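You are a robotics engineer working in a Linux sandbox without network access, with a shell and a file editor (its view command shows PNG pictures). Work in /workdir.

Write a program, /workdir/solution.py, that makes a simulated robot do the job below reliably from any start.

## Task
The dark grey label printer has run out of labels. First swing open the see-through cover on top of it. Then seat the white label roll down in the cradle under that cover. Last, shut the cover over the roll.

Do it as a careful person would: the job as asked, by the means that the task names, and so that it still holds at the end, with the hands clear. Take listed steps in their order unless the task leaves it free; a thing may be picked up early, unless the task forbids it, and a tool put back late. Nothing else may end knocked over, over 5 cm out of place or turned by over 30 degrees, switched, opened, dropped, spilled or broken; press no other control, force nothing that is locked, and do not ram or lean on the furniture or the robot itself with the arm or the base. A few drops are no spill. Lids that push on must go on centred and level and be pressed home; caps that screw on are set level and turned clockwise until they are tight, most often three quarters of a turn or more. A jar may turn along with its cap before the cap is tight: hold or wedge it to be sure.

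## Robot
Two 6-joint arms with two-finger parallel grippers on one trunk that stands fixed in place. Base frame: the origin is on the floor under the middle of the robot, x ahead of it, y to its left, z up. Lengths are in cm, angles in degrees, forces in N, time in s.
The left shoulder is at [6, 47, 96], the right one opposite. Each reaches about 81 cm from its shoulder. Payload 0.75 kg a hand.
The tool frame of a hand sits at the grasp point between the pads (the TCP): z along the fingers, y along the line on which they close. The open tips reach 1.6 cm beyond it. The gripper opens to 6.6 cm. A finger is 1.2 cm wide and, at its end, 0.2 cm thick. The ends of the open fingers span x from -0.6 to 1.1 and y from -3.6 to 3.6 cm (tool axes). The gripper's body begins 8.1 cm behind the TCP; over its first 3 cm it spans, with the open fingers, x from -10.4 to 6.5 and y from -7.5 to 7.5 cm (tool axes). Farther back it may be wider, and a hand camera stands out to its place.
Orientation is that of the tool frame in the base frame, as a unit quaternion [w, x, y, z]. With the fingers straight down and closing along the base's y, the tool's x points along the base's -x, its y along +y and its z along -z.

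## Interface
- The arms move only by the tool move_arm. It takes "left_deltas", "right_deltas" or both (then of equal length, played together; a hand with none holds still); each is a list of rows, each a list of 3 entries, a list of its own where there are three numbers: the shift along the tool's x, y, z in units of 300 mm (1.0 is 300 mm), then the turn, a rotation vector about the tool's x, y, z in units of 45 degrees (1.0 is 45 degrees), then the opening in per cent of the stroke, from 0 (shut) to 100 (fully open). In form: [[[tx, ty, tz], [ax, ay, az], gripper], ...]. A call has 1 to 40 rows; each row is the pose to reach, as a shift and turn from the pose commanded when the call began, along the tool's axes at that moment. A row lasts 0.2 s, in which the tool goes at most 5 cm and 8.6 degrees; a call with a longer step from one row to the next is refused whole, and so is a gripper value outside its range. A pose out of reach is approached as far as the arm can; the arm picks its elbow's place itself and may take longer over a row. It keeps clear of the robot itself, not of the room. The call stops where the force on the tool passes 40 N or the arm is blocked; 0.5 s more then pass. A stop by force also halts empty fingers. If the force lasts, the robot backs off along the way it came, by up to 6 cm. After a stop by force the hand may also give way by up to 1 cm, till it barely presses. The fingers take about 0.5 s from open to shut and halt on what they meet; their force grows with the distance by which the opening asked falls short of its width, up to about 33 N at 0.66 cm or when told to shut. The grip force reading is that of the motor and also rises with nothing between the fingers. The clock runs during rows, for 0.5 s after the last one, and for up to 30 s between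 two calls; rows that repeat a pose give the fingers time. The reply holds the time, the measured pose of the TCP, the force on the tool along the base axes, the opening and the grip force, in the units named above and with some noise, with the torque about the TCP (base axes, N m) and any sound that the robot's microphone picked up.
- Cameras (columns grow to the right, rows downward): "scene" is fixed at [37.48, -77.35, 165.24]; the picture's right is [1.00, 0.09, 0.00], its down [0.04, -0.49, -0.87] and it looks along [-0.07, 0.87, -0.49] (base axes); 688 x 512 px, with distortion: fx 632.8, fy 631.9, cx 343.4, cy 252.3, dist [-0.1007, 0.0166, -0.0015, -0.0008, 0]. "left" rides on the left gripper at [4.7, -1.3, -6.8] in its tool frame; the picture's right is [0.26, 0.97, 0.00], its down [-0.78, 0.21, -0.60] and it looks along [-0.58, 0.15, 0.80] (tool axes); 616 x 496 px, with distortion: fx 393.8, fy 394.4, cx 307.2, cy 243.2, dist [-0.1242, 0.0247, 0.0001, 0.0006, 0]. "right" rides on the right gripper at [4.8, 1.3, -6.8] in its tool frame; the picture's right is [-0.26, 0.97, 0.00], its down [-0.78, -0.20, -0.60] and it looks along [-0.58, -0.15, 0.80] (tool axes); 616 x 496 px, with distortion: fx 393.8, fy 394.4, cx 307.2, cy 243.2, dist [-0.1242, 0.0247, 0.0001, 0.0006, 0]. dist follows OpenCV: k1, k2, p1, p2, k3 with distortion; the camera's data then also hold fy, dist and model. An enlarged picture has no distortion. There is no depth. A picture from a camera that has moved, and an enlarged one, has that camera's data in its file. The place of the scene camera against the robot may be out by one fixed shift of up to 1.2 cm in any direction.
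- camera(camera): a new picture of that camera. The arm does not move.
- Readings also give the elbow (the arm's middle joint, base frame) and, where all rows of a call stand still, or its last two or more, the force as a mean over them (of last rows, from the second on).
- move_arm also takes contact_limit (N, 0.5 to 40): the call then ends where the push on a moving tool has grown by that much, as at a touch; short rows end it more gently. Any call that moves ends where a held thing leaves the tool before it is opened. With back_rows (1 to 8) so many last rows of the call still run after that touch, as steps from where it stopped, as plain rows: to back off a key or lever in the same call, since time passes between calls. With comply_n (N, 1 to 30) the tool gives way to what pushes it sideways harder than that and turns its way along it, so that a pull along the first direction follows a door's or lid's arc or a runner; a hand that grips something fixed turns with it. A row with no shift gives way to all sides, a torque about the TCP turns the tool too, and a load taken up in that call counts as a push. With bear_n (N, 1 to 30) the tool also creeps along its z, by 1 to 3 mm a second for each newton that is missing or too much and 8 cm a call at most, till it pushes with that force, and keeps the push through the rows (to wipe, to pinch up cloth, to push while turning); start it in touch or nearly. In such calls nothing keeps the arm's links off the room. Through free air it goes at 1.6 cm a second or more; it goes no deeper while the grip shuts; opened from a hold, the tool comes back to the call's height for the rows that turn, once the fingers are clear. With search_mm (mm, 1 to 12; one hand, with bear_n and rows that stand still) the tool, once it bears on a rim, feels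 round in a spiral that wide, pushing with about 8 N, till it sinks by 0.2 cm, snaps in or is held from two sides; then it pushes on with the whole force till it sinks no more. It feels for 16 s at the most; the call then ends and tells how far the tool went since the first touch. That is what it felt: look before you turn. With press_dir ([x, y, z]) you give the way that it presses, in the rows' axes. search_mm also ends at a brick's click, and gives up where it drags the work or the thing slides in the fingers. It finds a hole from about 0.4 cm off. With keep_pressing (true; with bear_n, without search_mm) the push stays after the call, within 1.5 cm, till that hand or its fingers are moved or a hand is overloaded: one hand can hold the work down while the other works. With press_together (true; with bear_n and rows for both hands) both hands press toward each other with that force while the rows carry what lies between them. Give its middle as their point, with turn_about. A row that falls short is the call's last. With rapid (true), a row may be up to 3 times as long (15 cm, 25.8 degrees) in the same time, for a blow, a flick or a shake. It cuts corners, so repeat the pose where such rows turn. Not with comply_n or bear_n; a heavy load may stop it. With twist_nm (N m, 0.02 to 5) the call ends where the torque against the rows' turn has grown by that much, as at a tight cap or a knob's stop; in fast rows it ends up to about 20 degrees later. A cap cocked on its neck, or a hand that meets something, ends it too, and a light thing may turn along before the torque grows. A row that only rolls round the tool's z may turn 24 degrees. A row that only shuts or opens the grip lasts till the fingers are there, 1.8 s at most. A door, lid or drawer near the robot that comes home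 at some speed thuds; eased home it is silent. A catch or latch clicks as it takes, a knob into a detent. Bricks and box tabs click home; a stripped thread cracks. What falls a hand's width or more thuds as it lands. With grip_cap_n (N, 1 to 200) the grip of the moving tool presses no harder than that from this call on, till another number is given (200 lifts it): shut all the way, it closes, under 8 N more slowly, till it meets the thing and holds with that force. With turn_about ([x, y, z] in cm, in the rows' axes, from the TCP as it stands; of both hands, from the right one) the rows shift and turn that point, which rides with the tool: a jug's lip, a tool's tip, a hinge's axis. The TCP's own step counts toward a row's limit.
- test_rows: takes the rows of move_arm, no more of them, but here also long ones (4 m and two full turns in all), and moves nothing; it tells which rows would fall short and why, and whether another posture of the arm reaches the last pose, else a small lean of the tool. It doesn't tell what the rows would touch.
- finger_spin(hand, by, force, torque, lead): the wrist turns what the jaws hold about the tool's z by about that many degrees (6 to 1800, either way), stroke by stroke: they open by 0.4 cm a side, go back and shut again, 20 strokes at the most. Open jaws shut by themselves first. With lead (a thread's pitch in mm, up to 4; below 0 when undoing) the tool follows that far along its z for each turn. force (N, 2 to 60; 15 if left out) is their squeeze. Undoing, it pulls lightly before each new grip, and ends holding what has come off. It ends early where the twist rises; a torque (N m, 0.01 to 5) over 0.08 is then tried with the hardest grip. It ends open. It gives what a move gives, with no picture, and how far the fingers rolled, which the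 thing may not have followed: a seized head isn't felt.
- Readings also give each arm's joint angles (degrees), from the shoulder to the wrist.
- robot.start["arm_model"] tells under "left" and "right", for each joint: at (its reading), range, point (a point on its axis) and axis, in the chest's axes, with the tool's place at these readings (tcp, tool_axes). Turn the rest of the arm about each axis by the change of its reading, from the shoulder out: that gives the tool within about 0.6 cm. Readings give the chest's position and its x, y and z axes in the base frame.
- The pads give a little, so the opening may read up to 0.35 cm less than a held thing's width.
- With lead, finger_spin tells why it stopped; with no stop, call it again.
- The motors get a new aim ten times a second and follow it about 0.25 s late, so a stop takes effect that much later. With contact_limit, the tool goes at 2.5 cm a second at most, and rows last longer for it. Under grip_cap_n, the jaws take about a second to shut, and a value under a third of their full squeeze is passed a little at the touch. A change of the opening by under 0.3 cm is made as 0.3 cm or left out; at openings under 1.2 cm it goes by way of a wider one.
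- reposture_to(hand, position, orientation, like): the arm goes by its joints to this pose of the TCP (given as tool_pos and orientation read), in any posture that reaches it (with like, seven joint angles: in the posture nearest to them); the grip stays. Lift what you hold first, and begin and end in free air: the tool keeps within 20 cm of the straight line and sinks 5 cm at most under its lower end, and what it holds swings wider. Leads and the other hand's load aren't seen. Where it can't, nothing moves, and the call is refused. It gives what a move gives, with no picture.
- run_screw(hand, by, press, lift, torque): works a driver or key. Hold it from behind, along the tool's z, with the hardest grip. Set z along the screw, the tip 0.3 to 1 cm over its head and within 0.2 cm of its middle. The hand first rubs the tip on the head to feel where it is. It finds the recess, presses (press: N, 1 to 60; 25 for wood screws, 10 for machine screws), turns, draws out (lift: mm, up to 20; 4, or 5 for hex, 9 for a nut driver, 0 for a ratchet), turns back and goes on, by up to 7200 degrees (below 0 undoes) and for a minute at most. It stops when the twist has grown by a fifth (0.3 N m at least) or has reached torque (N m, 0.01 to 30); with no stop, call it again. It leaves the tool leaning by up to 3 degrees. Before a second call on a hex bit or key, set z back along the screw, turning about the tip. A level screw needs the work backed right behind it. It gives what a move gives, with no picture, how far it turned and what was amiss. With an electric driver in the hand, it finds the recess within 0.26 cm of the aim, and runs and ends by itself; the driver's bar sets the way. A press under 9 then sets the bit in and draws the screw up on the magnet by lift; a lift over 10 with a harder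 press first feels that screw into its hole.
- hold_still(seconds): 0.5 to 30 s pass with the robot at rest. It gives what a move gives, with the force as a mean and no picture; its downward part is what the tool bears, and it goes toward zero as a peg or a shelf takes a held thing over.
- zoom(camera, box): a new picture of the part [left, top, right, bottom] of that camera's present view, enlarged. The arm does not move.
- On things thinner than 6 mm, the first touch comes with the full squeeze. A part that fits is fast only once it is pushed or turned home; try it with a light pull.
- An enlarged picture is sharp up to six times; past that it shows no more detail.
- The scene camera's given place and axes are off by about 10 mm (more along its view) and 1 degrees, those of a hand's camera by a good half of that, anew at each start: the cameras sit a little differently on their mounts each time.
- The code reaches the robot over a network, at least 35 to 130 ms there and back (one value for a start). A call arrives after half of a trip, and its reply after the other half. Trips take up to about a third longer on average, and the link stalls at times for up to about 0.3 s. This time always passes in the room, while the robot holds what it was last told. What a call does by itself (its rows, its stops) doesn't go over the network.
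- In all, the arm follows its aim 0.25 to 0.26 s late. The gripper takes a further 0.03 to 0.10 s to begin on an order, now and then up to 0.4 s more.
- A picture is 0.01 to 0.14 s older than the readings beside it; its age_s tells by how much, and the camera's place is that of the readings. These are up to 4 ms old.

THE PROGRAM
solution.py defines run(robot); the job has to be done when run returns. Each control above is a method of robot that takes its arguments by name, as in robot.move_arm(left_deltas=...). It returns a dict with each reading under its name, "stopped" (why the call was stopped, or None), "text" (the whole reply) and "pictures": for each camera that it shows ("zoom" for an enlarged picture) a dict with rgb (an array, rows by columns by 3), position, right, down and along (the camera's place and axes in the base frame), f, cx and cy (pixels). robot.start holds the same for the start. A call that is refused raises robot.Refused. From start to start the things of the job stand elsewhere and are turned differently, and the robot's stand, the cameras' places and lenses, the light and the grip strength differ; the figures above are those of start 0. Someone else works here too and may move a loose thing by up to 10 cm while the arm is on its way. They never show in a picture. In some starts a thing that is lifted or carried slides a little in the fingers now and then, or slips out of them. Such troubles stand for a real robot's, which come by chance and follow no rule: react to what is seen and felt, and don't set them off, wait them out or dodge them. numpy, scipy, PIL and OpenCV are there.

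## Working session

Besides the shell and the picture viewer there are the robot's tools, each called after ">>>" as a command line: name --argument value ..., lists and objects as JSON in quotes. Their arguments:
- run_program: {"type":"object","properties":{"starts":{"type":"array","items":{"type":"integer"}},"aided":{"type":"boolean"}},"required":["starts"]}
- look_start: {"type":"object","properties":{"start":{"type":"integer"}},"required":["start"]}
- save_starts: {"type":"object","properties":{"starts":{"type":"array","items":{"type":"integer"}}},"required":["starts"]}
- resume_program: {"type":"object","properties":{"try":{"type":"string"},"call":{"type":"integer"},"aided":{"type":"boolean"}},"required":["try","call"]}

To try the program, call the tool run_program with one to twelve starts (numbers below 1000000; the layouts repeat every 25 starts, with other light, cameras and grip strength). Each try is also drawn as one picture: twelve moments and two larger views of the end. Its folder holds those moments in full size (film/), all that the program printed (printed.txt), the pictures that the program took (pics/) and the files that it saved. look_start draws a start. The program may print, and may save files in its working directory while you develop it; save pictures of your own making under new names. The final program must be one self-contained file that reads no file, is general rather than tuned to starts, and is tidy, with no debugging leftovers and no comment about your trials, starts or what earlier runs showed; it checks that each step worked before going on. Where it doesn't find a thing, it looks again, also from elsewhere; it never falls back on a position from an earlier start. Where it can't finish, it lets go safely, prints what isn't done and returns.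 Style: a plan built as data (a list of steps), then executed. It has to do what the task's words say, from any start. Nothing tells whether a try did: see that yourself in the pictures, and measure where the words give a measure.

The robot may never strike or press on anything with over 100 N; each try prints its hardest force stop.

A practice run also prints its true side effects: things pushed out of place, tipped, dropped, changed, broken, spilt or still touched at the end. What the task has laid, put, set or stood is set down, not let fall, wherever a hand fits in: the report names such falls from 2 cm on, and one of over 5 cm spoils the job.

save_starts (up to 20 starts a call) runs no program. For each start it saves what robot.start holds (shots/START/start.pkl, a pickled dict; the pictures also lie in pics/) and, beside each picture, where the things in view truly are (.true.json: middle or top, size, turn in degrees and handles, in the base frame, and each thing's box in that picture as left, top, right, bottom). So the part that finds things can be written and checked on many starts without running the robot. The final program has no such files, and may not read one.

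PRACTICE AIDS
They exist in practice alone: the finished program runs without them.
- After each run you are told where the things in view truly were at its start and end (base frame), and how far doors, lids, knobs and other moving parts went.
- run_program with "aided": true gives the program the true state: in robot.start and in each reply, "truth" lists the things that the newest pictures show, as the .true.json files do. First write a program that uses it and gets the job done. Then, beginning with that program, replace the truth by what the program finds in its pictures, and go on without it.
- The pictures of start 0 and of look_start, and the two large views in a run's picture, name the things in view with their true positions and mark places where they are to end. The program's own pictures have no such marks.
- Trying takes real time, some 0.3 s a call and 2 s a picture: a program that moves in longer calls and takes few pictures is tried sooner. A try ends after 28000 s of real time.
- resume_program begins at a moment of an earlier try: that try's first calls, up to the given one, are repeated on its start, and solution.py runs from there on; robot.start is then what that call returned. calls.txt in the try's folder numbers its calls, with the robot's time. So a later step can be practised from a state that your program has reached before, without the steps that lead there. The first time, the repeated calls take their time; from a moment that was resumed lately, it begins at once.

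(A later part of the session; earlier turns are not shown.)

```bash
cd /workdir/dev; ls -la; cat mk.sh; cat geo.py; cat vis.py
```

```text
total 83268
drwxr-xr-x 2 agent agent     4096 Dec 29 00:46 .
drwxr-xr-x 8 agent agent     4096 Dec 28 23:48 ..
-rw-r--r-- 1 agent agent     8179 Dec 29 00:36 arm.py
-rw-r--r-- 1 agent agent     3561 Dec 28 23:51 ba.py
-rw-r--r-- 1 agent agent 12636609 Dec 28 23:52 bacams.pkl
-rw-r--r-- 1 agent agent     3766 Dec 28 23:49 base.py
-rw-r--r-- 1 agent agent     1074 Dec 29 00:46 dbg.py
-rw-r--r-- 1 agent agent      858 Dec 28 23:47 ex1.py
-rw-r--r-- 1 agent agent     3479 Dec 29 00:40 ex10.py
-rw-r--r-- 1 agent agent      381 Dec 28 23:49 ex2.py
-rw-r--r-- 1 agent agent     1460 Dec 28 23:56 ex3.py
-rw-r--r-- 1 agent agent      900 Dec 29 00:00 ex4.py
-rw-r--r-- 1 agent agent     2211 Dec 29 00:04 ex5.py
-rw-r--r-- 1 agent agent     3004 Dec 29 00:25 ex6.py
-rw-r--r-- 1 agent agent     2978 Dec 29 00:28 ex7.py
-rw-r--r-- 1 agent agent     3628 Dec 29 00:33 ex8.py
-rw-r--r-- 1 agent agent     3645 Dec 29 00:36 ex9.py
-rw-r--r-- 1 agent agent 12637668 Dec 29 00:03 fit1.pkl
-rw-r--r-- 1 agent agent 59824449 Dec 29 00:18 fit2.pkl
-rw-r--r-- 1 agent agent     2362 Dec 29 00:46 geo.py
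-rw-r--r-- 1 agent agent     2100 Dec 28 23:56 kin.py
-rwxr-xr-x 1 agent agent      121 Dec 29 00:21 mk.sh
-rw-r--r-- 1 agent agent     2110 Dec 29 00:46 models.py
-rw-r--r-- 1 agent agent      803 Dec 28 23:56 r1.py
-rw-r--r-- 1 agent agent      252 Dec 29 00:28 r2.py
-rw-r--r-- 1 agent agent     3148 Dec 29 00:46 see.py
-rw-r--r-- 1 agent agent     1056 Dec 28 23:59 t1.py
-rw-r--r-- 1 agent agent     1082 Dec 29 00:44 t10.py
-rw-r--r-- 1 agent agent      961 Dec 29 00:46 t11.py
-rw-r--r-- 1 agent agent      708 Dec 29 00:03 t2.py
-rw-r--r-- 1 agent agent     2524 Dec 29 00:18 t3.py
-rw-r--r-- 1 agent agent     1250 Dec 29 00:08 t4.py
-rw-r--r-- 1 agent agent     1247 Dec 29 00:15 t5.py
-rw-r--r-- 1 agent agent      408 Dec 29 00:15 t6.py
-rw-r--r-- 1 agent agent     3975 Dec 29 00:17 t7.py
-rw-r--r-- 1 agent agent      864 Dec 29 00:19 t8.py
-rw-r--r-- 1 agent agent      691 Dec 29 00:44 t9.py
-rw-r--r-- 1 agent agent    13326 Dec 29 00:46 vis.py
#!/bin/bash
cd /workdir/dev; cat "$@" | grep -v '^from \(geo\|vis\|models\|arm\|dbg\|job\|see\) import' > ../solution.py
import copy
import functools
import itertools

import cv2
import numpy as np
from scipy.optimize import least_squares
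from scipy.spatial import ConvexHull
from scipy.spatial.transform import Rotation

X, Y, Z = np.eye(3)


# ---------------------------------------------------------------- geometry

def unit(v):
    v = np.asarray(v, float)
    return v / np.linalg.norm(v, axis=-1, keepdims=True)


def pose(place=(0, 0, 0), axes=np.eye(3)):
    T = np.eye(4)
    T[:3, :3], T[:3, 3] = axes, place
    return T


def turn(degrees, about=(0, 0, 0)):
    """The turn by a rotation vector (degrees) about a point."""
    R = cv2.Rodrigues(np.radians(np.asarray(degrees, float)))[0]
    return pose(about - R @ about, R)


def nudge(step, about=(0, 0, 0)):
    """The small move given by a turn (degrees) about a point and a shift."""
    return pose(step[3:]) @ turn(step[:3], about)


def turn_of(T):
    return Rotation.from_matrix(T[:3, :3]).as_rotvec(degrees=True)


def inv(T):
    return pose(-T[:3, :3].T @ T[:3, 3], T[:3, :3].T)


def apply(T, points):
    return np.asarray(points, float) @ T[:3, :3].T + T[:3, 3]


def aim(place, z, y):
    """The pose at a place with the given z axis and its y axis as near to y as can be."""
    z = unit(z)
    y = unit(np.asarray(y, float) - z * np.dot(y, z))
    return pose(place, np.column_stack([np.cross(y, z), y, z]))


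def heading(yaw, down=0.0):
    yaw, down = np.radians([yaw, down])
    return np.array([np.cos(yaw) * np.cos(down), np.sin(yaw) * np.cos(down), -np.sin(down)])


def gap(A, B):
    """Distance (cm) and angle (degrees) between two poses."""
    return np.linalg.norm(A[:3, 3] - B[:3, 3]), np.linalg.norm(turn_of(inv(A) @ B))


def blend(A, B, share):
    axes = A[:3, :3] @ turn(share * turn_of(inv(A) @ B))[:3, :3]
    return pose(A[:3, 3] + share * (B[:3, 3] - A[:3, 3]), axes)


def between(last, goals, step, bend):
    """Poses from the last one through the goals, at most a step (cm) and a bend (degrees) apart."""
    poses = []
    for goal in goals:
        distance, angle = gap(last, goal)
        count = max(1, int(np.ceil(max(distance / step, angle / bend))))
        poses += [blend(last, goal, (i + 1) / count) for i in range(count)]
        last = goal
    return poses


def angle_between(a, b):
    return np.degrees(np.arccos(np.clip(np.dot(unit(a), unit(b)), -1, 1)))
from geo import *

# ---------------------------------------------------------------- shapes

WOOD, DARK, WHITE, GREEN, GLASS, CORE, ROBOT = KINDS = range(7)


class Part:
    """A convex piece of a thing, with the kind of surface it shows."""

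    def __init__(self, kind, points, traced=True):
        self.kind, self.traced = kind, traced
        hull = ConvexHull(points)
        face = np.repeat(np.arange(len(hull.simplices)), 3)
        other = hull.neighbors.ravel()
        ends = hull.points[hull.simplices[:, [[1, 2], [0, 2], [0, 1]]].reshape(-1, 2)]
        self.corners = hull.points[hull.vertices]
        self.edges = ends[face < other]
        self.sides = hull.equations[np.c_[face, other][face < other]]
        self.planes = np.unique(hull.equations.round(5), axis=0)

    def moved(self, T):
        part = copy.copy(self)
        part.corners, part.edges = apply(T, self.corners), apply(T, self.edges)
        part.sides, part.planes = self.sides @ inv(T), self.planes @ inv(T)
        return part

    def outline(self, eye, spacing):
        """Points on the outline seen from the eye, and the outward direction at each."""
        facing = self.sides @ np.append(eye, 1) > 0
        a, b = self.edges[facing[:, 0] != facing[:, 1]].transpose(1, 0, 2)
        spans = np.linalg.norm(unit(a - eye) - unit(b - eye), axis=1)
        stops = np.cumsum(spans)
        at = np.arange(spacing / 2, spans.sum(), spacing)
        i = np.searchsorted(stops, at)
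        points = b[i] + (a[i] - b[i]) * ((stops[i] - at) / spans[i])[:, None]
        out = unit(np.cross(a[i] - eye, b[i] - eye))
        out *= np.sign(np.sum(out * (points - self.corners.mean(0)), axis=1))[:, None]
        return points, out

    def hit(self, eye, points):
        """Where each ray from the eye enters the part (1 at the point; inf for a miss)."""
        slope = (points - eye) @ self.planes[:, :3].T
        t = -(self.planes @ np.append(eye, 1)) / np.where(abs(slope) < 1e-9, 1e-9, slope)
        enter = np.where(slope <= -1e-9, t, 0).max(1, initial=0)
        return np.where(enter < np.where(slope > -1e-9, t, np.inf).min(1), enter, np.inf)

    def distance(self, points):
        """About how far each point is outside the part."""
        return (points @ self.planes[:, :3].T + self.planes[:, 3]).max(-1)


def box(xs, ys, zs, rounding=0.0):
    corners = np.array([[x, y, z] for x in xs for y in ys for z in zs], float)
    if not rounding:
        return corners
    octant = unit([[1, 0, 0], [0, 1, 0], [0, 0, 1], [2, 1, 0], [1, 2, 0],
                   [2, 0, 1], [1, 0, 2], [0, 2, 1], [0, 1, 2]])
    signs = np.sign(corners - corners.mean(0))
    return (corners[:, None] + rounding * signs[:, None] * (octant - 1)).reshape(-1, 3)


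def lathe(profile, at=(0, 0), sides=24):
    """A round solid about an upright axis, from (radius, height) pairs."""
    a = np.linspace(0, 2 * np.pi, sides, endpoint=False)
    return np.vstack([np.c_[at[0] + r * np.cos(a), at[1] + r * np.sin(a), np.full(sides, z)]
                      for r, z in profile])


def placed(parts, T):
    return [part.moved(T) for part in parts]


def middle_of(parts):
    corners = np.vstack([part.corners for part in parts])
    return (corners.min(0) + corners.max(0)) / 2


# ---------------------------------------------------------------- pictures

# For a surface in front of another: the mix of red, green and blue that is higher in front.
CONTRAST = {
    (DARK, WOOD): (-1.0, 0.0, 0.8), (DARK, WHITE): (-0.3, -0.3, -0.3),
    (GLASS, WOOD): (-1.0, 0.0, 0.9), (GLASS, WHITE): (-0.6, -0.3, 0.0),
    (WHITE, WOOD): (-0.3, 0.2, 0.8), (WHITE, DARK): (0.3, 0.3, 0.3),
    (WHITE, GLASS): (0.3, 0.3, 0.3), (WHITE, ROBOT): (0.3, 0.3, 0.3),
    (GREEN, DARK): (-0.4, 1.0, -0.6), (CORE, WHITE): (-0.1, -0.3, -0.6),
    (ROBOT, WOOD): (-0.7, -0.3, 0.0),
}


def ramp(value, low, high):
    return np.clip((value - low) / (high - low), 0, 1)


def camera_pose(picture):
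    return aim(picture["position"], picture["along"], picture["down"])


class View:
    """A picture with its lens, the pose of its camera and the things known to be in its way."""

    def __init__(self, picture, at=None, others=()):
        self.smooth = cv2.GaussianBlur(np.asarray(picture["rgb"], np.float32), (0, 0), 1.0)
        self.size = np.array(self.smooth.shape[1::-1])
        self.focal = np.array([picture["f"], picture.get("fy", picture["f"])], float)
        self.middle = np.array([picture["cx"], picture["cy"]], float)
        self.dist = np.array(picture.get("dist", np.zeros(5)), float)
        self.pose = camera_pose(picture) if at is None else at
        self.others = list(others)

    def likeness(self):
        """How much each pixel looks like each kind of surface, judged against the bench's wood."""
        r, g, b = np.moveaxis(np.log(self.smooth + 8), 2, 0)
        tones = np.stack([r - b, g - (r + b) / 2, g])
        bench = (tones[0] > 0.35) & (abs(tones[1]) < 0.17) & (g > 3.9)
        usual = np.median(tones[:, bench], axis=1) if bench.mean() > 0.03 else np.array([0.62, 0.05, 4.75])
        warm, green, bright = tones - usual[:, None, None]
        untinted = ramp(-abs(green), -0.25, -0.12)
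        grey = ramp(-warm, 0.15, 0.4) * untinted
        white = grey * ramp(bright, -0.15, 0.2)
        maps = {WOOD: untinted - grey, DARK: grey - white, WHITE: white, GREEN: ramp(green, 0.2, 0.4),
                GLASS: grey - 0.5 * white, CORE: 1 - white, ROBOT: ramp(-bright, 0.2, 0.6)}
        return np.stack([maps[kind] for kind in KINDS])

    @property
    def eye(self):
        return self.pose[:3, 3]

    def project(self, points):
        local = apply(inv(self.pose), points)
        depth = np.maximum(local[..., 2], 1e-3)
        x, y = np.clip(local[..., 0] / depth, -1.4, 1.4), np.clip(local[..., 1] / depth, -1.4, 1.4)
        k1, k2, p1, p2, k3 = self.dist
        r = x * x + y * y
        gain = 1 + r * (k1 + r * (k2 + r * k3))
        bent = np.stack([x * gain + 2 * p1 * x * y + p2 * (r + 2 * x * x),
                         y * gain + 2 * p2 * x * y + p1 * (r + 2 * y * y)], axis=-1)
        return bent * self.focal + self.middle

    def shows(self, pixels, margin=2):
        return np.all((pixels >= margin) & (pixels < self.size - 1 - margin), axis=-1)

    def sample(self, kinds, points):
        """The likeness to these kinds at the points, and 0 outside the picture."""
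        pixels = self.project(points)
        u, v = np.moveaxis(np.clip(pixels + 0.5, 0, self.size - 1).astype(int), -1, 0)
        return self.likeness[kinds, v, u] * self.shows(pixels, 0)


class Outline:
    """The visible edges of a shape in a view, as points with the surfaces on their two sides."""

    def __init__(self, view, parts, others=(), margin=3):
        everything = [*parts, *others, *view.others]
        rows = []
        for part in (part for part in parts if part.traced):
            points, out = part.outline(view.eye, 5 / view.focal[0])
            inside = view.shows(view.project(points), margin)
            points, out = points[inside], out[inside]
            aside = 2 * out * np.linalg.norm(points - view.eye, axis=1)[:, None] / view.focal[0]
            behind, nearest = np.full(len(points), WOOD), np.full(len(points), np.inf)
            free = np.ones(len(points), bool)
            for other in (other for other in everything if other is not part):
                at = other.hit(view.eye, points + aside)
                free &= np.minimum(at, other.hit(view.eye, points - aside)) > 1 - 8 / view.focal[0]
                behind, nearest = np.where(at < nearest, other.kind, behind), np.minimum(at, nearest)
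            free &= np.array([(part.kind, kind) in CONTRAST for kind in behind], bool)
            rows.append((points[free], out[free], np.full(free.sum(), part.kind), behind[free]))
        self.view = view
        self.points, self.out, self.front, self.behind = map(np.concatenate, zip(*rows))

    def score(self, moves, depths=(0.25, 0.7, 1.5)):
        """For each move of the shape, how well the surfaces on both sides of its outline match."""
        if len(self.points) < 10:
            return np.zeros(len(moves))
        pair = self.front * len(KINDS) + self.behind
        take = np.unique(np.linspace(0, len(pair) - 1, 150).astype(int))
        weight = np.bincount(pair)[pair[take]] ** -0.3
        across = self.out[take] * np.resize(depths, len(take))[:, None]
        score = 0
        for side in (-1, 1):
            points = (self.points[take] + side * across) @ moves[:, :3, :3].transpose(0, 2, 1) + moves[:, None, :3, 3]
            score += side * (self.view.sample(self.behind[take], points) - self.view.sample(self.front[take], points))
        return score @ weight / (2 * weight.sum())

    def find_edges(self, reach):
        """Looks across the outline for the strongest matching edge; gives offsets, normals, hits."""
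        view = self.view
        pixels = view.project(self.points)
        along = unit(view.project(self.points + 0.01 * np.cross(self.out, unit(self.points - view.eye))) - pixels)
        normal = np.c_[along[:, 1], -along[:, 0]]
        normal *= np.sign(np.sum(normal * (view.project(self.points + 0.01 * self.out) - pixels), 1))[:, None]
        steps = np.arange(-reach - 2, reach + 2.1, 0.5)
        mix = np.array([CONTRAST[pair] for pair in zip(self.front, self.behind)], np.float32)
        profile = 0
        for side in (-1.5, 0, 1.5):
            grid = ((pixels + side * along)[:, None] + steps[:, None] * normal[:, None]).astype(np.float32)
            colours = cv2.remap(view.smooth, grid, None, cv2.INTER_LINEAR, borderMode=cv2.BORDER_REPLICATE)
            profile += np.einsum("nsc,nc->ns", colours, mix) / 3
        drop, steps = profile[:, :-4] - profile[:, 4:], steps[2:-2]
        peak = (drop[:, 1:-1] >= drop[:, :-2]) & (drop[:, 1:-1] > drop[:, 2:])
        merit = np.where(peak, drop[:, 1:-1], 0) * np.exp(-0.7 * (steps[1:-1] / reach) ** 2)
        best, n = merit.argmax(1) + 1, np.arange(len(pixels))
        before, top, after = drop[n, best - 1], drop[n, best], drop[n, best + 1]
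        offset = steps[best] + 0.25 * (before - after) / np.minimum(before - 2 * top + after, -1e-6)
        return offset, normal, (merit.max(1) > 0) & (top > 4)


def search(view, parts, T, spread, others=(), tries=2000):
    """The pose near T that matches the view best, and its score.

    The spread gives the likely turns about and shifts along the shape's own axes."""
    about = middle_of(parts)
    outline = Outline(view, placed(parts, T), others, margin=-60)
    random = np.random.default_rng(0)
    steps = random.normal(size=(tries, 6))
    for i in range(9):
        moves = np.tile(np.eye(4), (len(steps), 1, 1))
        moves[:, :3, :3] = Rotation.from_rotvec((steps * spread)[:, :3], degrees=True).as_matrix()
        moves[:, :3, 3] = (steps * spread)[:, 3:] + about - moves[:, :3, :3] @ about
        score = outline.score(T @ moves @ inv(T)) - 0.004 * np.sum(steps ** 2, axis=1)
        order = np.argsort(-score)[:tries // 80]
        near = np.repeat(steps[order], 24, axis=0)
        steps = np.vstack([steps[order], near + random.normal(size=near.shape) * 0.4 * 0.72 ** i])
    return T @ moves[order[0]], score[order[0]]


def refine(views, parts, T, spread, others=(), anchor=None, about=None, reaches=(10, 6, 4, 3, 2)):
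    """Lays the shape's outline on the edges in the views, staying within about the spread of the anchor.

    Gives the pose and the share of the outline that lies on edges."""
    anchor = T if anchor is None else anchor
    about = middle_of(parts) if about is None else about
    firmness = np.maximum(spread, 1e-3) ** -2.0
    for reach in reaches:
        slopes, misses, count = [], [], 0
        for view in views:
            outline = Outline(view, placed(parts, T), others)
            if len(outline.points):
                offsets, normals, found = outline.find_edges(reach)
                points, now = outline.points, view.project(outline.points)
                slope = np.stack([np.sum((view.project(points + 1e-3 * axis) - now) * normals, 1) / 1e-3
                                  for axis in T[:3, :3].T], axis=1)
                slopes.append(np.c_[np.radians(np.cross(apply(inv(T), points) - about, slope)), slope][found])
                misses.append(offsets[found])
                count += len(found)
        if sum(map(len, misses)) < 12:
            return T, 0.0
        slopes, misses = np.vstack(slopes), np.concatenate(misses)
        strayed = np.r_[turn_of(inv(anchor) @ T), about - apply(inv(T) @ anchor, about)]
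        step = np.zeros(6)
        for _ in range(12):
            weighted = slopes.T * 0.25 / (1 + ((misses - slopes @ step) / (0.3 * reach)) ** 2)
            step = np.linalg.solve(weighted @ slopes + np.diag(firmness), weighted @ misses - firmness * strayed)
        T = T @ nudge(step, about)
    return T, np.sum(abs(misses - slopes @ step) < 1.2) / count


def fit(view, parts, T, spread, others=()):
    """Searches for the shape near T and refines it; gives the pose and the share that fits."""
    found, score = search(view, parts, T, spread, others)
    found, share = refine([view], parts, found, spread, others, anchor=T)
    return found, share if score > 0.2 else 0.0
```

```bash
cd /workdir/dev; cat models.py; cat see.py; cat arm.py; cat dbg.py
```

```text
from vis import *
BODY = [
    Part(DARK, box((-8.5, 8.5), (0, 14.5), (-7.88, 0), 0.43)),
    Part(DARK, box((-8.5, 8.5), (13.5, 17), (-7.88, 0), 0.25)),
    Part(WHITE, box((0.3, 8.1), (9.1, 16.9), (0, 0.03))),
    Part(WHITE, box((-5, 5), (17, 23.48), (-5.62, -5.42))),
    Part(GREEN, lathe([(1.07, 0), (1.07, 0.62), (0.92, 0.78)], (-4.5, 13.5))),
    Part(DARK, lathe([(1.3, 0), (1.3, 2.6)], (4.2, 13), 12), traced=False),
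    Part(DARK, box((-4.88, -4.2), (1.0, 8.5), (0, 3.9), 0.15)),
    Part(DARK, box((4.2, 4.88), (1.0, 8.5), (0, 3.9), 0.15)),
]
COVER = [
    Part(GLASS, box((-5.45, 5.45), (0.03, 9.54), (6.72, 7.02))),
    Part(GLASS, box((-5.45, 5.45), (9.24, 9.54), (1.52, 7.02))),
    Part(DARK, box((-1.46, 1.46), (9.6, 11.16), (5.5, 6.06), 0.15)),
    Part(DARK, box((-5.45, -5.15), (0.04, 0.9), (0.1, 6.72))),
    Part(DARK, box((5.15, 5.45), (0.04, 0.9), (0.1, 6.72))),
]
HINGE = np.array([0, 0, 0.5])
PRINTER_HEIGHT = 8.5  # of its top over the bench

# The roll's frame: the origin in its middle, x along its axis.
ROLL_RADIUS, ROLL_HALF = 3.1, 4.0
ROLL = placed([
    Part(WHITE, lathe([(ROLL_RADIUS, -ROLL_HALF), (ROLL_RADIUS, ROLL_HALF)], sides=48)),
    Part(CORE, lathe([(1.25, -ROLL_HALF - 0.01), (1.25, -ROLL_HALF)], sides=36)),
    Part(CORE, lathe([(1.25, ROLL_HALF + 0.01), (1.25, ROLL_HALF)], sides=36)),
], turn(90 * Y))
SEAT = np.array([0, 4.8, ROLL_RADIUS])  # the seated roll's middle in the printer's frame


def swing(angle):
    """The cover's move from shut to this angle, in the printer's frame."""
    return turn(angle * X, HINGE)


def printer_parts(angle):
    return BODY + placed(COVER, swing(angle))


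def finger_parts(width):
    """The two fingers and their roots in the tool's frame."""
    half = width / 2
    blade = np.vstack([box((-0.15, 0.85), (half, half + 0.19), (1.6,)),
                       box((-2.25, 2.0), (half + 0.58, half + 2.75), (-4.2,))])
    root = box((-3.2, 3.0), (half + 0.3, half + 2.8), (-8, -4.2), 0.8)
    return [Part(ROBOT, shape * [1, side, 1], traced=shape is blade)
            for shape in (blade, root) for side in (1, -1)]
from models import *

# ---------------------------------------------------------------- finding things

WORK_AREA = (22, 64), (-30, 66)  # the part of the bench that the arm can work on
BENCH_GUESS = 90.0
ON_BENCH = np.array([1.5, 1.5, 8.0, 3.0, 3.0, 1.5])
ROLL_SPREAD = np.array([0.0, 3.0, 8.0, 1.0, 1.0, 0.5])


def grid(xs, ys, step, z):
    return box(np.arange(xs[0], xs[1] + 0.1, step), np.arange(ys[0], ys[1] + 0.1, step), (z,))


def scan_for_printer(view, bench, angle):
    """Looks for the printer all over the work area; gives its pose and the score."""
    parts, shifts = printer_parts(angle), np.array([pose(p) for p in grid((-6, 6), (-6, 6), 1.5, 0)])
    best = []
    for place, yaw in itertools.product(grid((30, 58), (-26, 44), 14, bench + PRINTER_HEIGHT), (-25, 0, 25)):
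        T = pose(place) @ turn(yaw * Z)
        score = Outline(view, placed(parts, T), margin=-60).score(shifts, depths=(0.8, 1.6))
        best.append((score.max(), shifts[score.argmax()] @ T))
    best.sort(key=lambda row: -row[0])
    return max((search(view, parts, T, ON_BENCH) for _, T in best[:3]), key=lambda row: row[1])


def cover_angle(views, printer, others=()):
    """How far the cover is open, and the share of its outline that fits."""
    others = placed(BODY, printer) + list(others)
    angles = np.arange(0, 91, 3)
    scores = [sum(Outline(view, placed(COVER, printer @ swing(angle)), others).score(np.eye(4)[None], (0.3, 0.6))[0]
                  for view in views) for angle in angles]
    T, share = refine(views, COVER, printer @ swing(angles[np.argmax(scores)]), [6, 0, 0, 0, 0, 0], others,
                      about=HINGE, reaches=(6, 4, 3, 2))
    return turn_of(inv(printer) @ T)[0], share


def scan_for_roll(view, levels, others, area=WORK_AREA):
    """Looks for the roll, lying or standing on any of these levels; gives its pose or None."""
    ball = 2.2 * unit(box((-1, 0, 1), (-1, 0, 1), (-1, 0, 1))[np.arange(27) != 13])
    found = []
    for level in levels:
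        places = grid(*area, 1.0, level + ROLL_RADIUS)
        hidden = np.min([part.hit(view.eye, places) for part in [*others, *view.others]], axis=0) < 1
        whiteness = view.sample(WHITE, places[:, None] + ball).mean(1)
        ring = view.sample(WHITE, places[:, None] + 3.2 * ball).mean(1)
        merit = np.where(hidden, 0, whiteness - 0.7 * ring)
        for _ in range(3):
            place = places[merit.argmax()]
            if merit.max() < 0.25:
                break
            merit[np.linalg.norm(places - place, axis=1) < 6] = 0
            guesses = [pose(place) @ turn(yaw * Z) for yaw in range(0, 180, 22)]
            guesses.append(pose(place + (ROLL_HALF - ROLL_RADIUS) * Z) @ turn(90 * Y))
            for guess in guesses:
                T, score = search(view, ROLL, guess, ROLL_SPREAD, others, tries=400)
                found.append((score, T))
    found.sort(key=lambda row: -row[0])
    rated = [(score, *refine([view], ROLL, T, ROLL_SPREAD, others, reaches=(5, 3, 2))) for score, T in found[:4]]
    score, T, share = max(rated, key=lambda row: row[0] + row[2], default=(0, None, 0))
    return (T, score, share)
from models import *

# ---------------------------------------------------------------- the arm

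class Trouble(Exception):
    """A step could not be done as planned."""


class Chain:
    """The joints of one arm."""

    def __init__(self, start, side):
        model = start["arm_model"][side]
        chest = aim(start["chest position"], start["chest axes"][2], np.array(start["chest axes"][1], float))
        self.used = [i for i, axis in enumerate(model["axis"]) if np.any(axis)]
        self.rest, self.limits, points, axes = (np.array(model[key], float)[self.used]
                                                for key in ("at", "range", "point", "axis"))
        self.points, self.axes = apply(chest, points), unit(axes) @ chest[:3, :3].T
        self.tool = chest @ aim(model["tcp"], model["tool_axes"][2], np.array(model["tool_axes"][1], float))

    def forward(self, joints):
        """The tool's pose, and its shift and turn per radian of each joint."""
        T, points, axes = np.eye(4), [], []
        for point, axis, angle in zip(self.points, self.axes, joints - self.rest):
            points.append(apply(T, point))
            axes.append(T[:3, :3] @ axis)
            T = T @ turn(angle * axis, point)
        T = T @ self.tool
        return T, np.vstack([np.cross(axes, T[:3, 3] - points).T, 20 * np.transpose(axes)])

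    def pose(self, joints):
        return self.forward(joints)[0]

    def solve(self, goal, joints):
        """The joint angles for a pose, reached from the given ones, and how far they miss it."""
        for _ in range(40):
            T, slopes = self.forward(joints)
            miss = np.r_[goal[:3, 3] - T[:3, 3], 20 * np.radians(turn_of(goal @ inv(T)))]
            if np.linalg.norm(miss) < 0.002:
                break
            step = np.degrees(np.linalg.solve(slopes.T @ slopes + 0.3 * np.eye(6), slopes.T @ miss))
            joints = np.clip(joints + step * min(1, 20 / abs(step).max()), *(self.limits + [3, -3]).T)
        return joints, np.linalg.norm(miss)

    def posture(self, goal):
        """The joint angles for a pose with the wrist bent forward, or None if it is out of reach."""
        wrist = apply(goal, [0, 0, -20]) - self.points[1]
        swivel = np.degrees(np.arctan2(wrist[1], wrist[0])) * self.axes[0][2]
        for forearm in (0, -80, 80):
            for roll in (0, -110, 110):
                joints, miss = self.solve(goal, np.array([swivel, 15, 70, forearm, 60, roll]))
                if miss < 0.05 and joints[4] > 8:
                    return joints
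        return None


class Hand:
    """One arm with its gripper and camera. Poses are true ones: the readings, calibrated."""

    ERROR_SIZES = np.repeat([3.0, 3.0, 0.5, 0.15, 0.7, 1.5], 3)  # joints, tool, foot

    def __init__(self, robot, side):
        self.robot, self.side, self.reply = robot, side, robot.start
        self.chain = Chain(robot.start, side)
        self.command = self.read_pose
        self.opening = 100
        self.errors = np.zeros(18)
        self.lags = np.array([[-0.2, -1.5, -0.6, -0.25, -0.3, -0.3], [0.2, 0.5, 0.8, 0.2, 0.1, 0.3]])
        self.drawn_mount = inv(self.read_pose) @ camera_pose(robot.start["pictures"][side])
        self.mount = self.drawn_mount

    def reading(self, name):
        return np.array(self.reply[f"{self.side}_{name}"], float)

    @property
    def joints(self):
        return self.chain.solve(self.read_pose, self.reading("joint angles")[self.chain.used])[0]

    @property
    def width(self):
        return float(self.reading("gripper_width"))

    @property
    def read_pose(self):
        axes = Rotation.from_quat(np.roll(self.reading("orientation"), -1)).as_matrix()
        return pose(self.reading("tool_pos"), axes)

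    @property
    def pose(self):
        return self.calibrated(self.read_pose, self.joints, self.errors)

    def calibrated(self, read_pose, joints, errors):
        bent = self.chain.pose(joints + errors[:6]) @ inv(self.chain.pose(joints))
        return nudge(errors[12:], self.chain.points[1]) @ bent @ read_pose @ nudge(errors[6:12], np.zeros(3))

    def calibrate(self, sightings):
        """Fits the arm's errors to (read pose, joints, true pose) triples; gives each one's miss."""
        def misses(errors):
            rows = []
            for read_pose, joints, seen in sightings:
                T = self.calibrated(read_pose, joints, errors)
                rows.append(np.r_[0.5 * turn_of(seen @ inv(T)), seen[:3, 3] - T[:3, 3]])
            return np.array(rows)

        self.errors = least_squares(lambda e: np.r_[misses(e).ravel() / 0.1, e / self.ERROR_SIZES],
                                    np.zeros(18), loss="soft_l1", x_scale=self.ERROR_SIZES).x
        return np.linalg.norm(misses(self.errors), axis=1)

    def joints_for(self, goal, near=None):
        """The joint readings at which the tool truly has this pose, or None if it is out of reach."""
        bare = inv(nudge(self.errors[12:], self.chain.points[1])) @ goal @ inv(nudge(self.errors[6:12], np.zeros(3)))
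        if near is None:
            joints = self.chain.posture(bare)
        else:
            joints, miss = self.chain.solve(bare, near + self.errors[:6])
            joints = joints if miss < 0.05 else None
        return None if joints is None else joints - self.errors[:6]

    def send(self, commands, rest=1, **options):
        """Leads the commanded pose through the given ones."""
        rows = between(self.command, commands, 4.0, 7.0) + [commands[-1]] * rest
        while rows:
            count = next((i for i, T in enumerate(rows[:40]) if gap(self.command, T)[1] > 160), 40)
            batch, rows = rows[:count], rows[count:]
            deltas = [[(D[:3, 3] / 30).tolist(), (turn_of(D) / 45).tolist(), self.opening]
                      for D in inv(self.command) @ np.array(batch)]
            self.reply = self.robot.move_arm(**{f"{self.side}_deltas": deltas}, **options)
            if self.reply["stopped"]:
                self.command = self.read_pose
                return False
            self.command = batch[-1]
        return True

    def drive(self, path, learn=True, **options):
        """Runs through joint readings, leading each joint by the lag that it has in that direction."""
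        before = self.joints
        lag = self.chain.solve(self.command, before)[0] - before
        turning_point, way, commands = before, np.zeros(6), []
        for joints in path:
            moving = abs(joints - turning_point) > 0.04
            way = np.where(moving, np.sign(joints - turning_point), way)
            turning_point = np.where(moving, joints, turning_point)
            lag = np.select([way < 0, way > 0], self.lags, lag)
            commands.append(self.chain.pose(joints + lag))
        if not self.send(commands, **options):
            raise Trouble("the arm met something")
        after = self.joints
        short = path[-1] - after
        for side, sign in enumerate((-1, 1)):
            if learn:
                self.lags[side] += np.where(way == sign, short, 0)

    def travel(self, goal):
        """Goes to a pose by turning all joints evenly."""
        begin, end = self.joints, self.joints_for(goal)
        if end is None:
            raise Trouble("a pose is out of the arm's reach")
        self.drive(np.linspace(begin, end, int(abs(end - begin).max() / 4) + 2)[1:])

    def follow(self, goals, step=1.0, **options):
        """Goes through poses in straight lines."""
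        path = [self.joints]
        for goal in between(self.pose, goals, step, 4.0):
            path.append(self.joints_for(goal, path[-1]))
            if path[-1] is None:
                raise Trouble("a pose is out of the arm's reach")
        self.drive(path[1:], **options)

    def settle(self, goal, within=0.1, tries=5):
        """Corrects the pose in free air till it is met."""
        for _ in range(tries):
            distance, angle = gap(self.pose, goal)
            if distance < within and angle < 8 * within:
                return
            self.follow([goal])

    def picture(self):
        return self.robot.camera(camera=self.side)["pictures"][self.side]
from models import *
import pickle
np.set_printoptions(precision=2, suppress=True, linewidth=200)
def draw(view,parts,others=(),img=None,reach=2):
    im=view.smooth.astype(np.uint8).copy() if img is None else img
    o=Outline(view,parts,others)
    if not len(o.points): return im
    off,n,f=o.find_edges(reach); p0=view.project(o.points); px=p0+off[:,None]*n
    for a,b,k in zip(p0,px,f):
        ok=k and np.linalg.norm(a-b)<1.2
        cv2.circle(im,tuple(int(round(v*8)) for v in a),8,(0,255,0) if ok else (255,0,255),-1,cv2.LINE_AA,3)
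    return im
def truth(r,name):
    for t in r.get('truth',[]):
        if t['name']==name: return t
def tool_pose(r,side):
    w,x,y,z=r[side+'_orientation']
    return pose(r[side+'_tool_pos'],Rotation.from_quat([x,y,z,w]).as_matrix())
def show(h,tag=''):
    r=h.reply;k=h.side+'_'; H=h.read_pose
    q=h.chain.solve(h.command,h.joints)[0]
    print(tag,'t',r['time_s'],'pos',h.pose[:3,3],'lag',h.command[:3,3]-H[:3,3],'dq',q-h.joints,'F',r[k+'contact_force'],'w',r[k+'gripper_width'],r[k+'finger_force'],'stop',r['stopped'])
```

```bash
cd /workdir/dev; cat ex6.py; echo -------; cat ex10.py; echo ------; cat t11.py; cat ../mont.py; ls ..; ls ../runs 2>/dev/null
```

```text
from arm import *
from dbg import *
def looking(hand,eye,target,side,up=15):
    lens=hand.mount@turn(up*X)
    d=lens[:3,2]
    R=(aim(eye,np.array(target,float)-eye,np.array(side,float))@inv(aim(np.zeros(3),d,Y)))[:3,:3]
    return pose(np.array(eye)-R@hand.mount[:3,3],R)
def fit_mount(hand,pics):
    v=View(dict(pics[0],rgb=np.mean([p['rgb'] for p in pics],axis=0))); v.pose=hand.drawn_mount
    F=finger_parts(6.6); SP=np.array([.6,.6,.6,.55,.55,.55])
    M,sc=search(v,F[:2],np.eye(4),SP); M,sh=refine([v],F,M,SP,anchor=np.eye(4))
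    hand.mount=inv(M)@hand.drawn_mount
    print('mount',sc,sh,turn_of(M),hand.mount[:3,3])
def side_pose(p,yaw,down): 
    z=heading(yaw,down); return aim(p,z,-np.cross(Z,z))
def run(robot):
    L=Hand(robot,'left')
    P=pose(np.array(truth(robot.start,'label printer roll cover')['pivot'])-HINGE)
    shots=[(L.joints,robot.start['pictures']['left'])]
    for eye,t,s in [([-7,28,20],[0,11,0],[1,0.3,0]),([-15,17,21],[0,10,0],[0.4,1,0]),([-22,14,16],[0,10,0],[0,1,0]),([-22,12,22],[0,10,0],[0,-1,0]),([-22,3,17],[0,10,2],[0,-1,0]),([-21,14,13],[0,10,2],[0,-1,0])]:
        L.travel(P@looking(L,eye,t,s)); show(L); shots.append((L.joints,L.picture()))
    fit_mount(L,[p for q,p in shots])
    S=np.array([4,4,4,2,2,2.]); sight=[]
    for q,p in shots:
        v=View(p); H=v.pose@inv(L.drawn_mount); v.pose=H@L.mount; oth=placed(finger_parts(6.6),H)
        T,sc=search(v,printer_parts(0),P,S,oth); T,sh=refine([v],printer_parts(0),T,S,oth,anchor=P)
        print('%.2f %.2f'%(sc,sh)); sight.append((H,q,P@inv(T)@H))
    print(L.calibrate(sight),L.errors)
    pickle.dump((L.errors,L.mount,L.command,P),open('cal.pkl','wb'))
    print('CAL',repr(np.r_[L.errors].round(3).tolist()))
    def line(goals,**kw):
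        q=L.joints; cs=[]
        for g in goals:
            q=L.joints_for(P@g,q); cs.append(L.chain.pose(q))
        L.send(cs,**kw)
    def settle(g,n=4):
        for i in range(n):
            e=L.joints_for(P@g,L.joints)-L.chain.solve(L.read_pose,L.joints)[0]
            qc=L.chain.solve(L.command,L.joints)[0]
            L.send([L.chain.pose(qc+e)]); show(L,'  settle %s'%(np.round((inv(P)@L.pose)[:3,3]-g[:3,3],2)))
    L.opening=0
    def crank(a,out=0):
        tip=apply(swing(a),[-4.2,8.0,5.5]); T=side_pose(tip,-5-20*a/90,12)
        return T@pose([-0.35,0,-1.6-out])
    line([crank(0,5)]); settle(crank(0,5)); 
    line([crank(0,0)],step=1); settle(crank(0,0),2)
    L.picture(); robot.camera(camera='scene')
    for a in (4,8,12,20,30,45,60,75,85,90,94):
        line([crank(a)],step=0.7); show(L,'a%d %s'%(a,np.round((inv(P)@L.pose)[:3,3]-crank(a)[:3,3],2)))
        r=robot.camera(camera='scene'); print('   ',truth(r,'label printer roll cover')['now'],truth(r,'label printer')['centre'],truth(r,'label printer')['yaw'],L.reply['text'][-100:].replace('\n',' ') if 'ound' in L.reply['text'] else '')
    line([crank(90,6)],step=1); L.picture()
    r=robot.camera(camera='scene'); print('   ',truth(r,'label printer roll cover')['now'])
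-------
from arm import *
from dbg import *
def looking(hand,eye,target,side,up=15):
    lens=hand.mount@turn(up*X)
    d=lens[:3,2]
    R=(aim(eye,np.array(target,float)-eye,np.array(side,float))@inv(aim(np.zeros(3),d,Y)))[:3,:3]
    return pose(np.array(eye)-R@hand.mount[:3,3],R)
def fit_mount(hand,pics):
    v=View(dict(pics[0],rgb=np.mean([p['rgb'] for p in pics],axis=0))); v.pose=hand.drawn_mount
    F=finger_parts(6.6); SP=np.array([.6,.6,.6,.55,.55,.55])
    M,sc=search(v,F[:2],np.eye(4),SP); M,sh=refine([v],F,M,SP,anchor=np.eye(4))
    hand.mount=inv(M)@hand.drawn_mount
    print('mount',sc,sh,turn_of(M),hand.mount[:3,3])
def side_pose(p,yaw,down): 
    z=heading(yaw,down); return aim(p,z,-np.cross(Z,z))
def run(robot):
    L=Hand(robot,'left')
    P=pose(np.array(truth(robot.start,'label printer roll cover')['pivot'])-HINGE)
    shots=[(L.joints,robot.start['pictures']['left'])]
    for eye,t,s in [([-7,28,20],[0,11,0],[1,0.3,0]),([-15,17,21],[0,10,0],[0.4,1,0]),([-22,14,16],[0,10,0],[0,1,0]),([-22,12,22],[0,10,0],[0,-1,0]),([-22,3,17],[0,10,2],[0,-1,0]),([-21,14,13],[0,10,2],[0,-1,0])]:
        L.travel(P@looking(L,eye,t,s)); shots.append((L.joints,L.picture()))
    fit_mount(L,[p for q,p in shots])
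    S=np.array([4,4,4,2,2,2.]); sight=[]
    for q,p in shots:
        v=View(p); H=v.pose@inv(L.drawn_mount); v.pose=H@L.mount; oth=placed(finger_parts(6.6),H)
        T,sc=search(v,printer_parts(0),P,S,oth); T,sh=refine([v],printer_parts(0),T,S,oth,anchor=P)
        sight.append((H,q,P@inv(T)@H))
    print(L.calibrate(sight),L.errors)
    pickle.dump((L.errors,L.mount,L.command,P),open('cal.pkl','wb'))
    def state(tag,g):
        r=robot.camera(camera='scene'); extra={k:v for k,v in L.reply.items() if k not in robot.start and 'mean force' not in k and 'allow' not in k}
        print(tag,'err',(inv(P)@L.pose)[:3,3]-g[:3,3],'F',L.reading('contact_force'),'cover',truth(r,'label printer roll cover')['now'],truth(r,'label printer')['centre'],truth(r,'label printer')['yaw'],extra or '',L.reply['stopped'] or '',[l for l in L.reply['text'].split('\n') if not l.startswith(('left','right','time','chest'))] or '')
    L.opening=0
    def crank(a,out=0,at=(-3.9,7.65,5.3)):
        T=aim(at,heading(-3,0),Z)
        T=swing(a)@turn(10*X,T[:3,3])@T
        T=turn(-18*a/90*Z,T[:3,3])@T
        return T@pose([0,0,-1.6-out])
    L.travel(P@crank(0,8))
    L.follow([P@crank(0,3)]); L.settle(P@crank(0,3)); 
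    L.follow([P@crank(0)]); L.settle(P@crank(0))
    L.opening=2.3/6.6*100; L.send([L.command],rest=4); state('pry',crank(0))
    L.opening=0; L.send([L.command],rest=4)
    L.follow([P@crank(a) for a in range(10,97,5)]+[P@crank(96)],0.7); state('open',crank(96))
    L.follow([P@crank(88),P@crank(88,6)])
    def pin(a,out=0):
        return aim(apply(swing(a),[-3.7,8.0,7.9]),heading(-3-12*a/90,5),Z)@pose([-0.35,0,-1.6-out])
    L.follow([P@pin(97,6)],2); L.settle(P@pin(97,6),0.2); L.follow([P@pin(97)])
    for a in (88,78,65,50,35,20,10,5):
        L.follow([P@pin(a)],0.7,learn=False); state('a%d'%a,pin(a))
    def press(h):
        z=heading(-40,55); return aim([0,8.3,7+h],z,Z)@pose([-0.35,0,-1.6])
    L.follow([P@pose([0,0,4])@pin(5)],2)
    L.follow([P@press(5)],2); print(L.joints)
    for h in (2,0,-1,-2,-3,-4,-5,-6):
        L.follow([P@press(h)],0.5,learn=h>=2) if h>=0 else L.send([pose([0,0,-.5])@L.command,pose([0,0,-1])@L.command])
        state('h%d'%h,press(0))
    L.send([pose([0,0,10])@L.command]); state('up',press(6))
------
import sys,json,time
from see import *
from dbg import *
for s in range(20):
    d=pickle.load(open(f'../shots/{s}/start.pkl','rb'))
    th={}
    for c in ('scene','left'):
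        for t in json.load(open(f'../shots/{s}/pics/000_{c}.true.json'))['things']: th[t['name']]=t
    r=th['label roll']; P=np.array(th['label printer roll cover']['pivot'])-HINGE
    v=View(d['pictures']['scene']); t0=time.time()
    T,sc=scan_for_printer(v,90,0); T,sh=refine([v],printer_parts(0),T,ON_BENCH); t1=time.time()
    a=cover_angle([v],T); t2=time.time()
    Pw=pose(T[:3,3])@turn(turn_of(T)[2]*Z); v.pose=Pw@inv(T)@v.pose
    R,rs,rh=scan_for_roll(v,[Pw[2,3]-8.5],placed(printer_parts(0),Pw)); t3=time.time()
    e=apply(pose(P)@inv(Pw),R[:3,3])-r['centre']; ya=(np.degrees(np.arctan2(R[1,0],R[0,0]))-r['yaw']+90)%180-90
    print(s,'%.2f %.2f'%(sc,sh),T[:3,3]-P,turn_of(T),'cover %.1f %.2f'%a,'roll %.2f %.2f'%(rs,rh),e,'%.1f'%ya,'t %.1f %.1f %.1f'%(t1-t0,t2-t1,t3-t2))
import sys,pickle,numpy as np,cv2
def sheet(ims,cols,out,scale=1.0):
    ims=[cv2.resize(i,None,fx=scale,fy=scale,interpolation=cv2.INTER_AREA) if scale!=1 else i for i in ims]
    h=max(i.shape[0] for i in ims);w=max(i.shape[1] for i in ims)
    rows=(len(ims)+cols-1)//cols
    S=np.zeros((rows*h,cols*w,3),np.uint8)
    for k,i in enumerate(ims):
        S[k//cols*h:k//cols*h+i.shape[0],k%cols*w:k%cols*w+i.shape[1]]=i
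    cv2.imwrite(out,S[:,:,::-1])
if __name__=='__main__':
    for g in range(0,20,6):
        ims=[]
        for s in range(g,min(g+6,20)):
            d=pickle.load(open(f'shots/{s}/start.pkl','rb'))
            i=d['pictures']['scene']['rgb'].copy()
            cv2.putText(i,str(s),(10,30),0,1,(255,255,0),2)
            ims.append(i)
        sheet(ims,3,f'v/scene{g}.png')
dev
mont.py
pics
runs
shots
solution.py
start0
summ.py
v
002_start0
003_start0
003_start15
003_start16
003_start3
003_start6
003_start8
004_start8
005_start1
006_start0
006_start15
006_start4
006_start8
007_start8
008_start8
009_start0
009_start15
009_start8
010_start8
011_start8
012_start8
```

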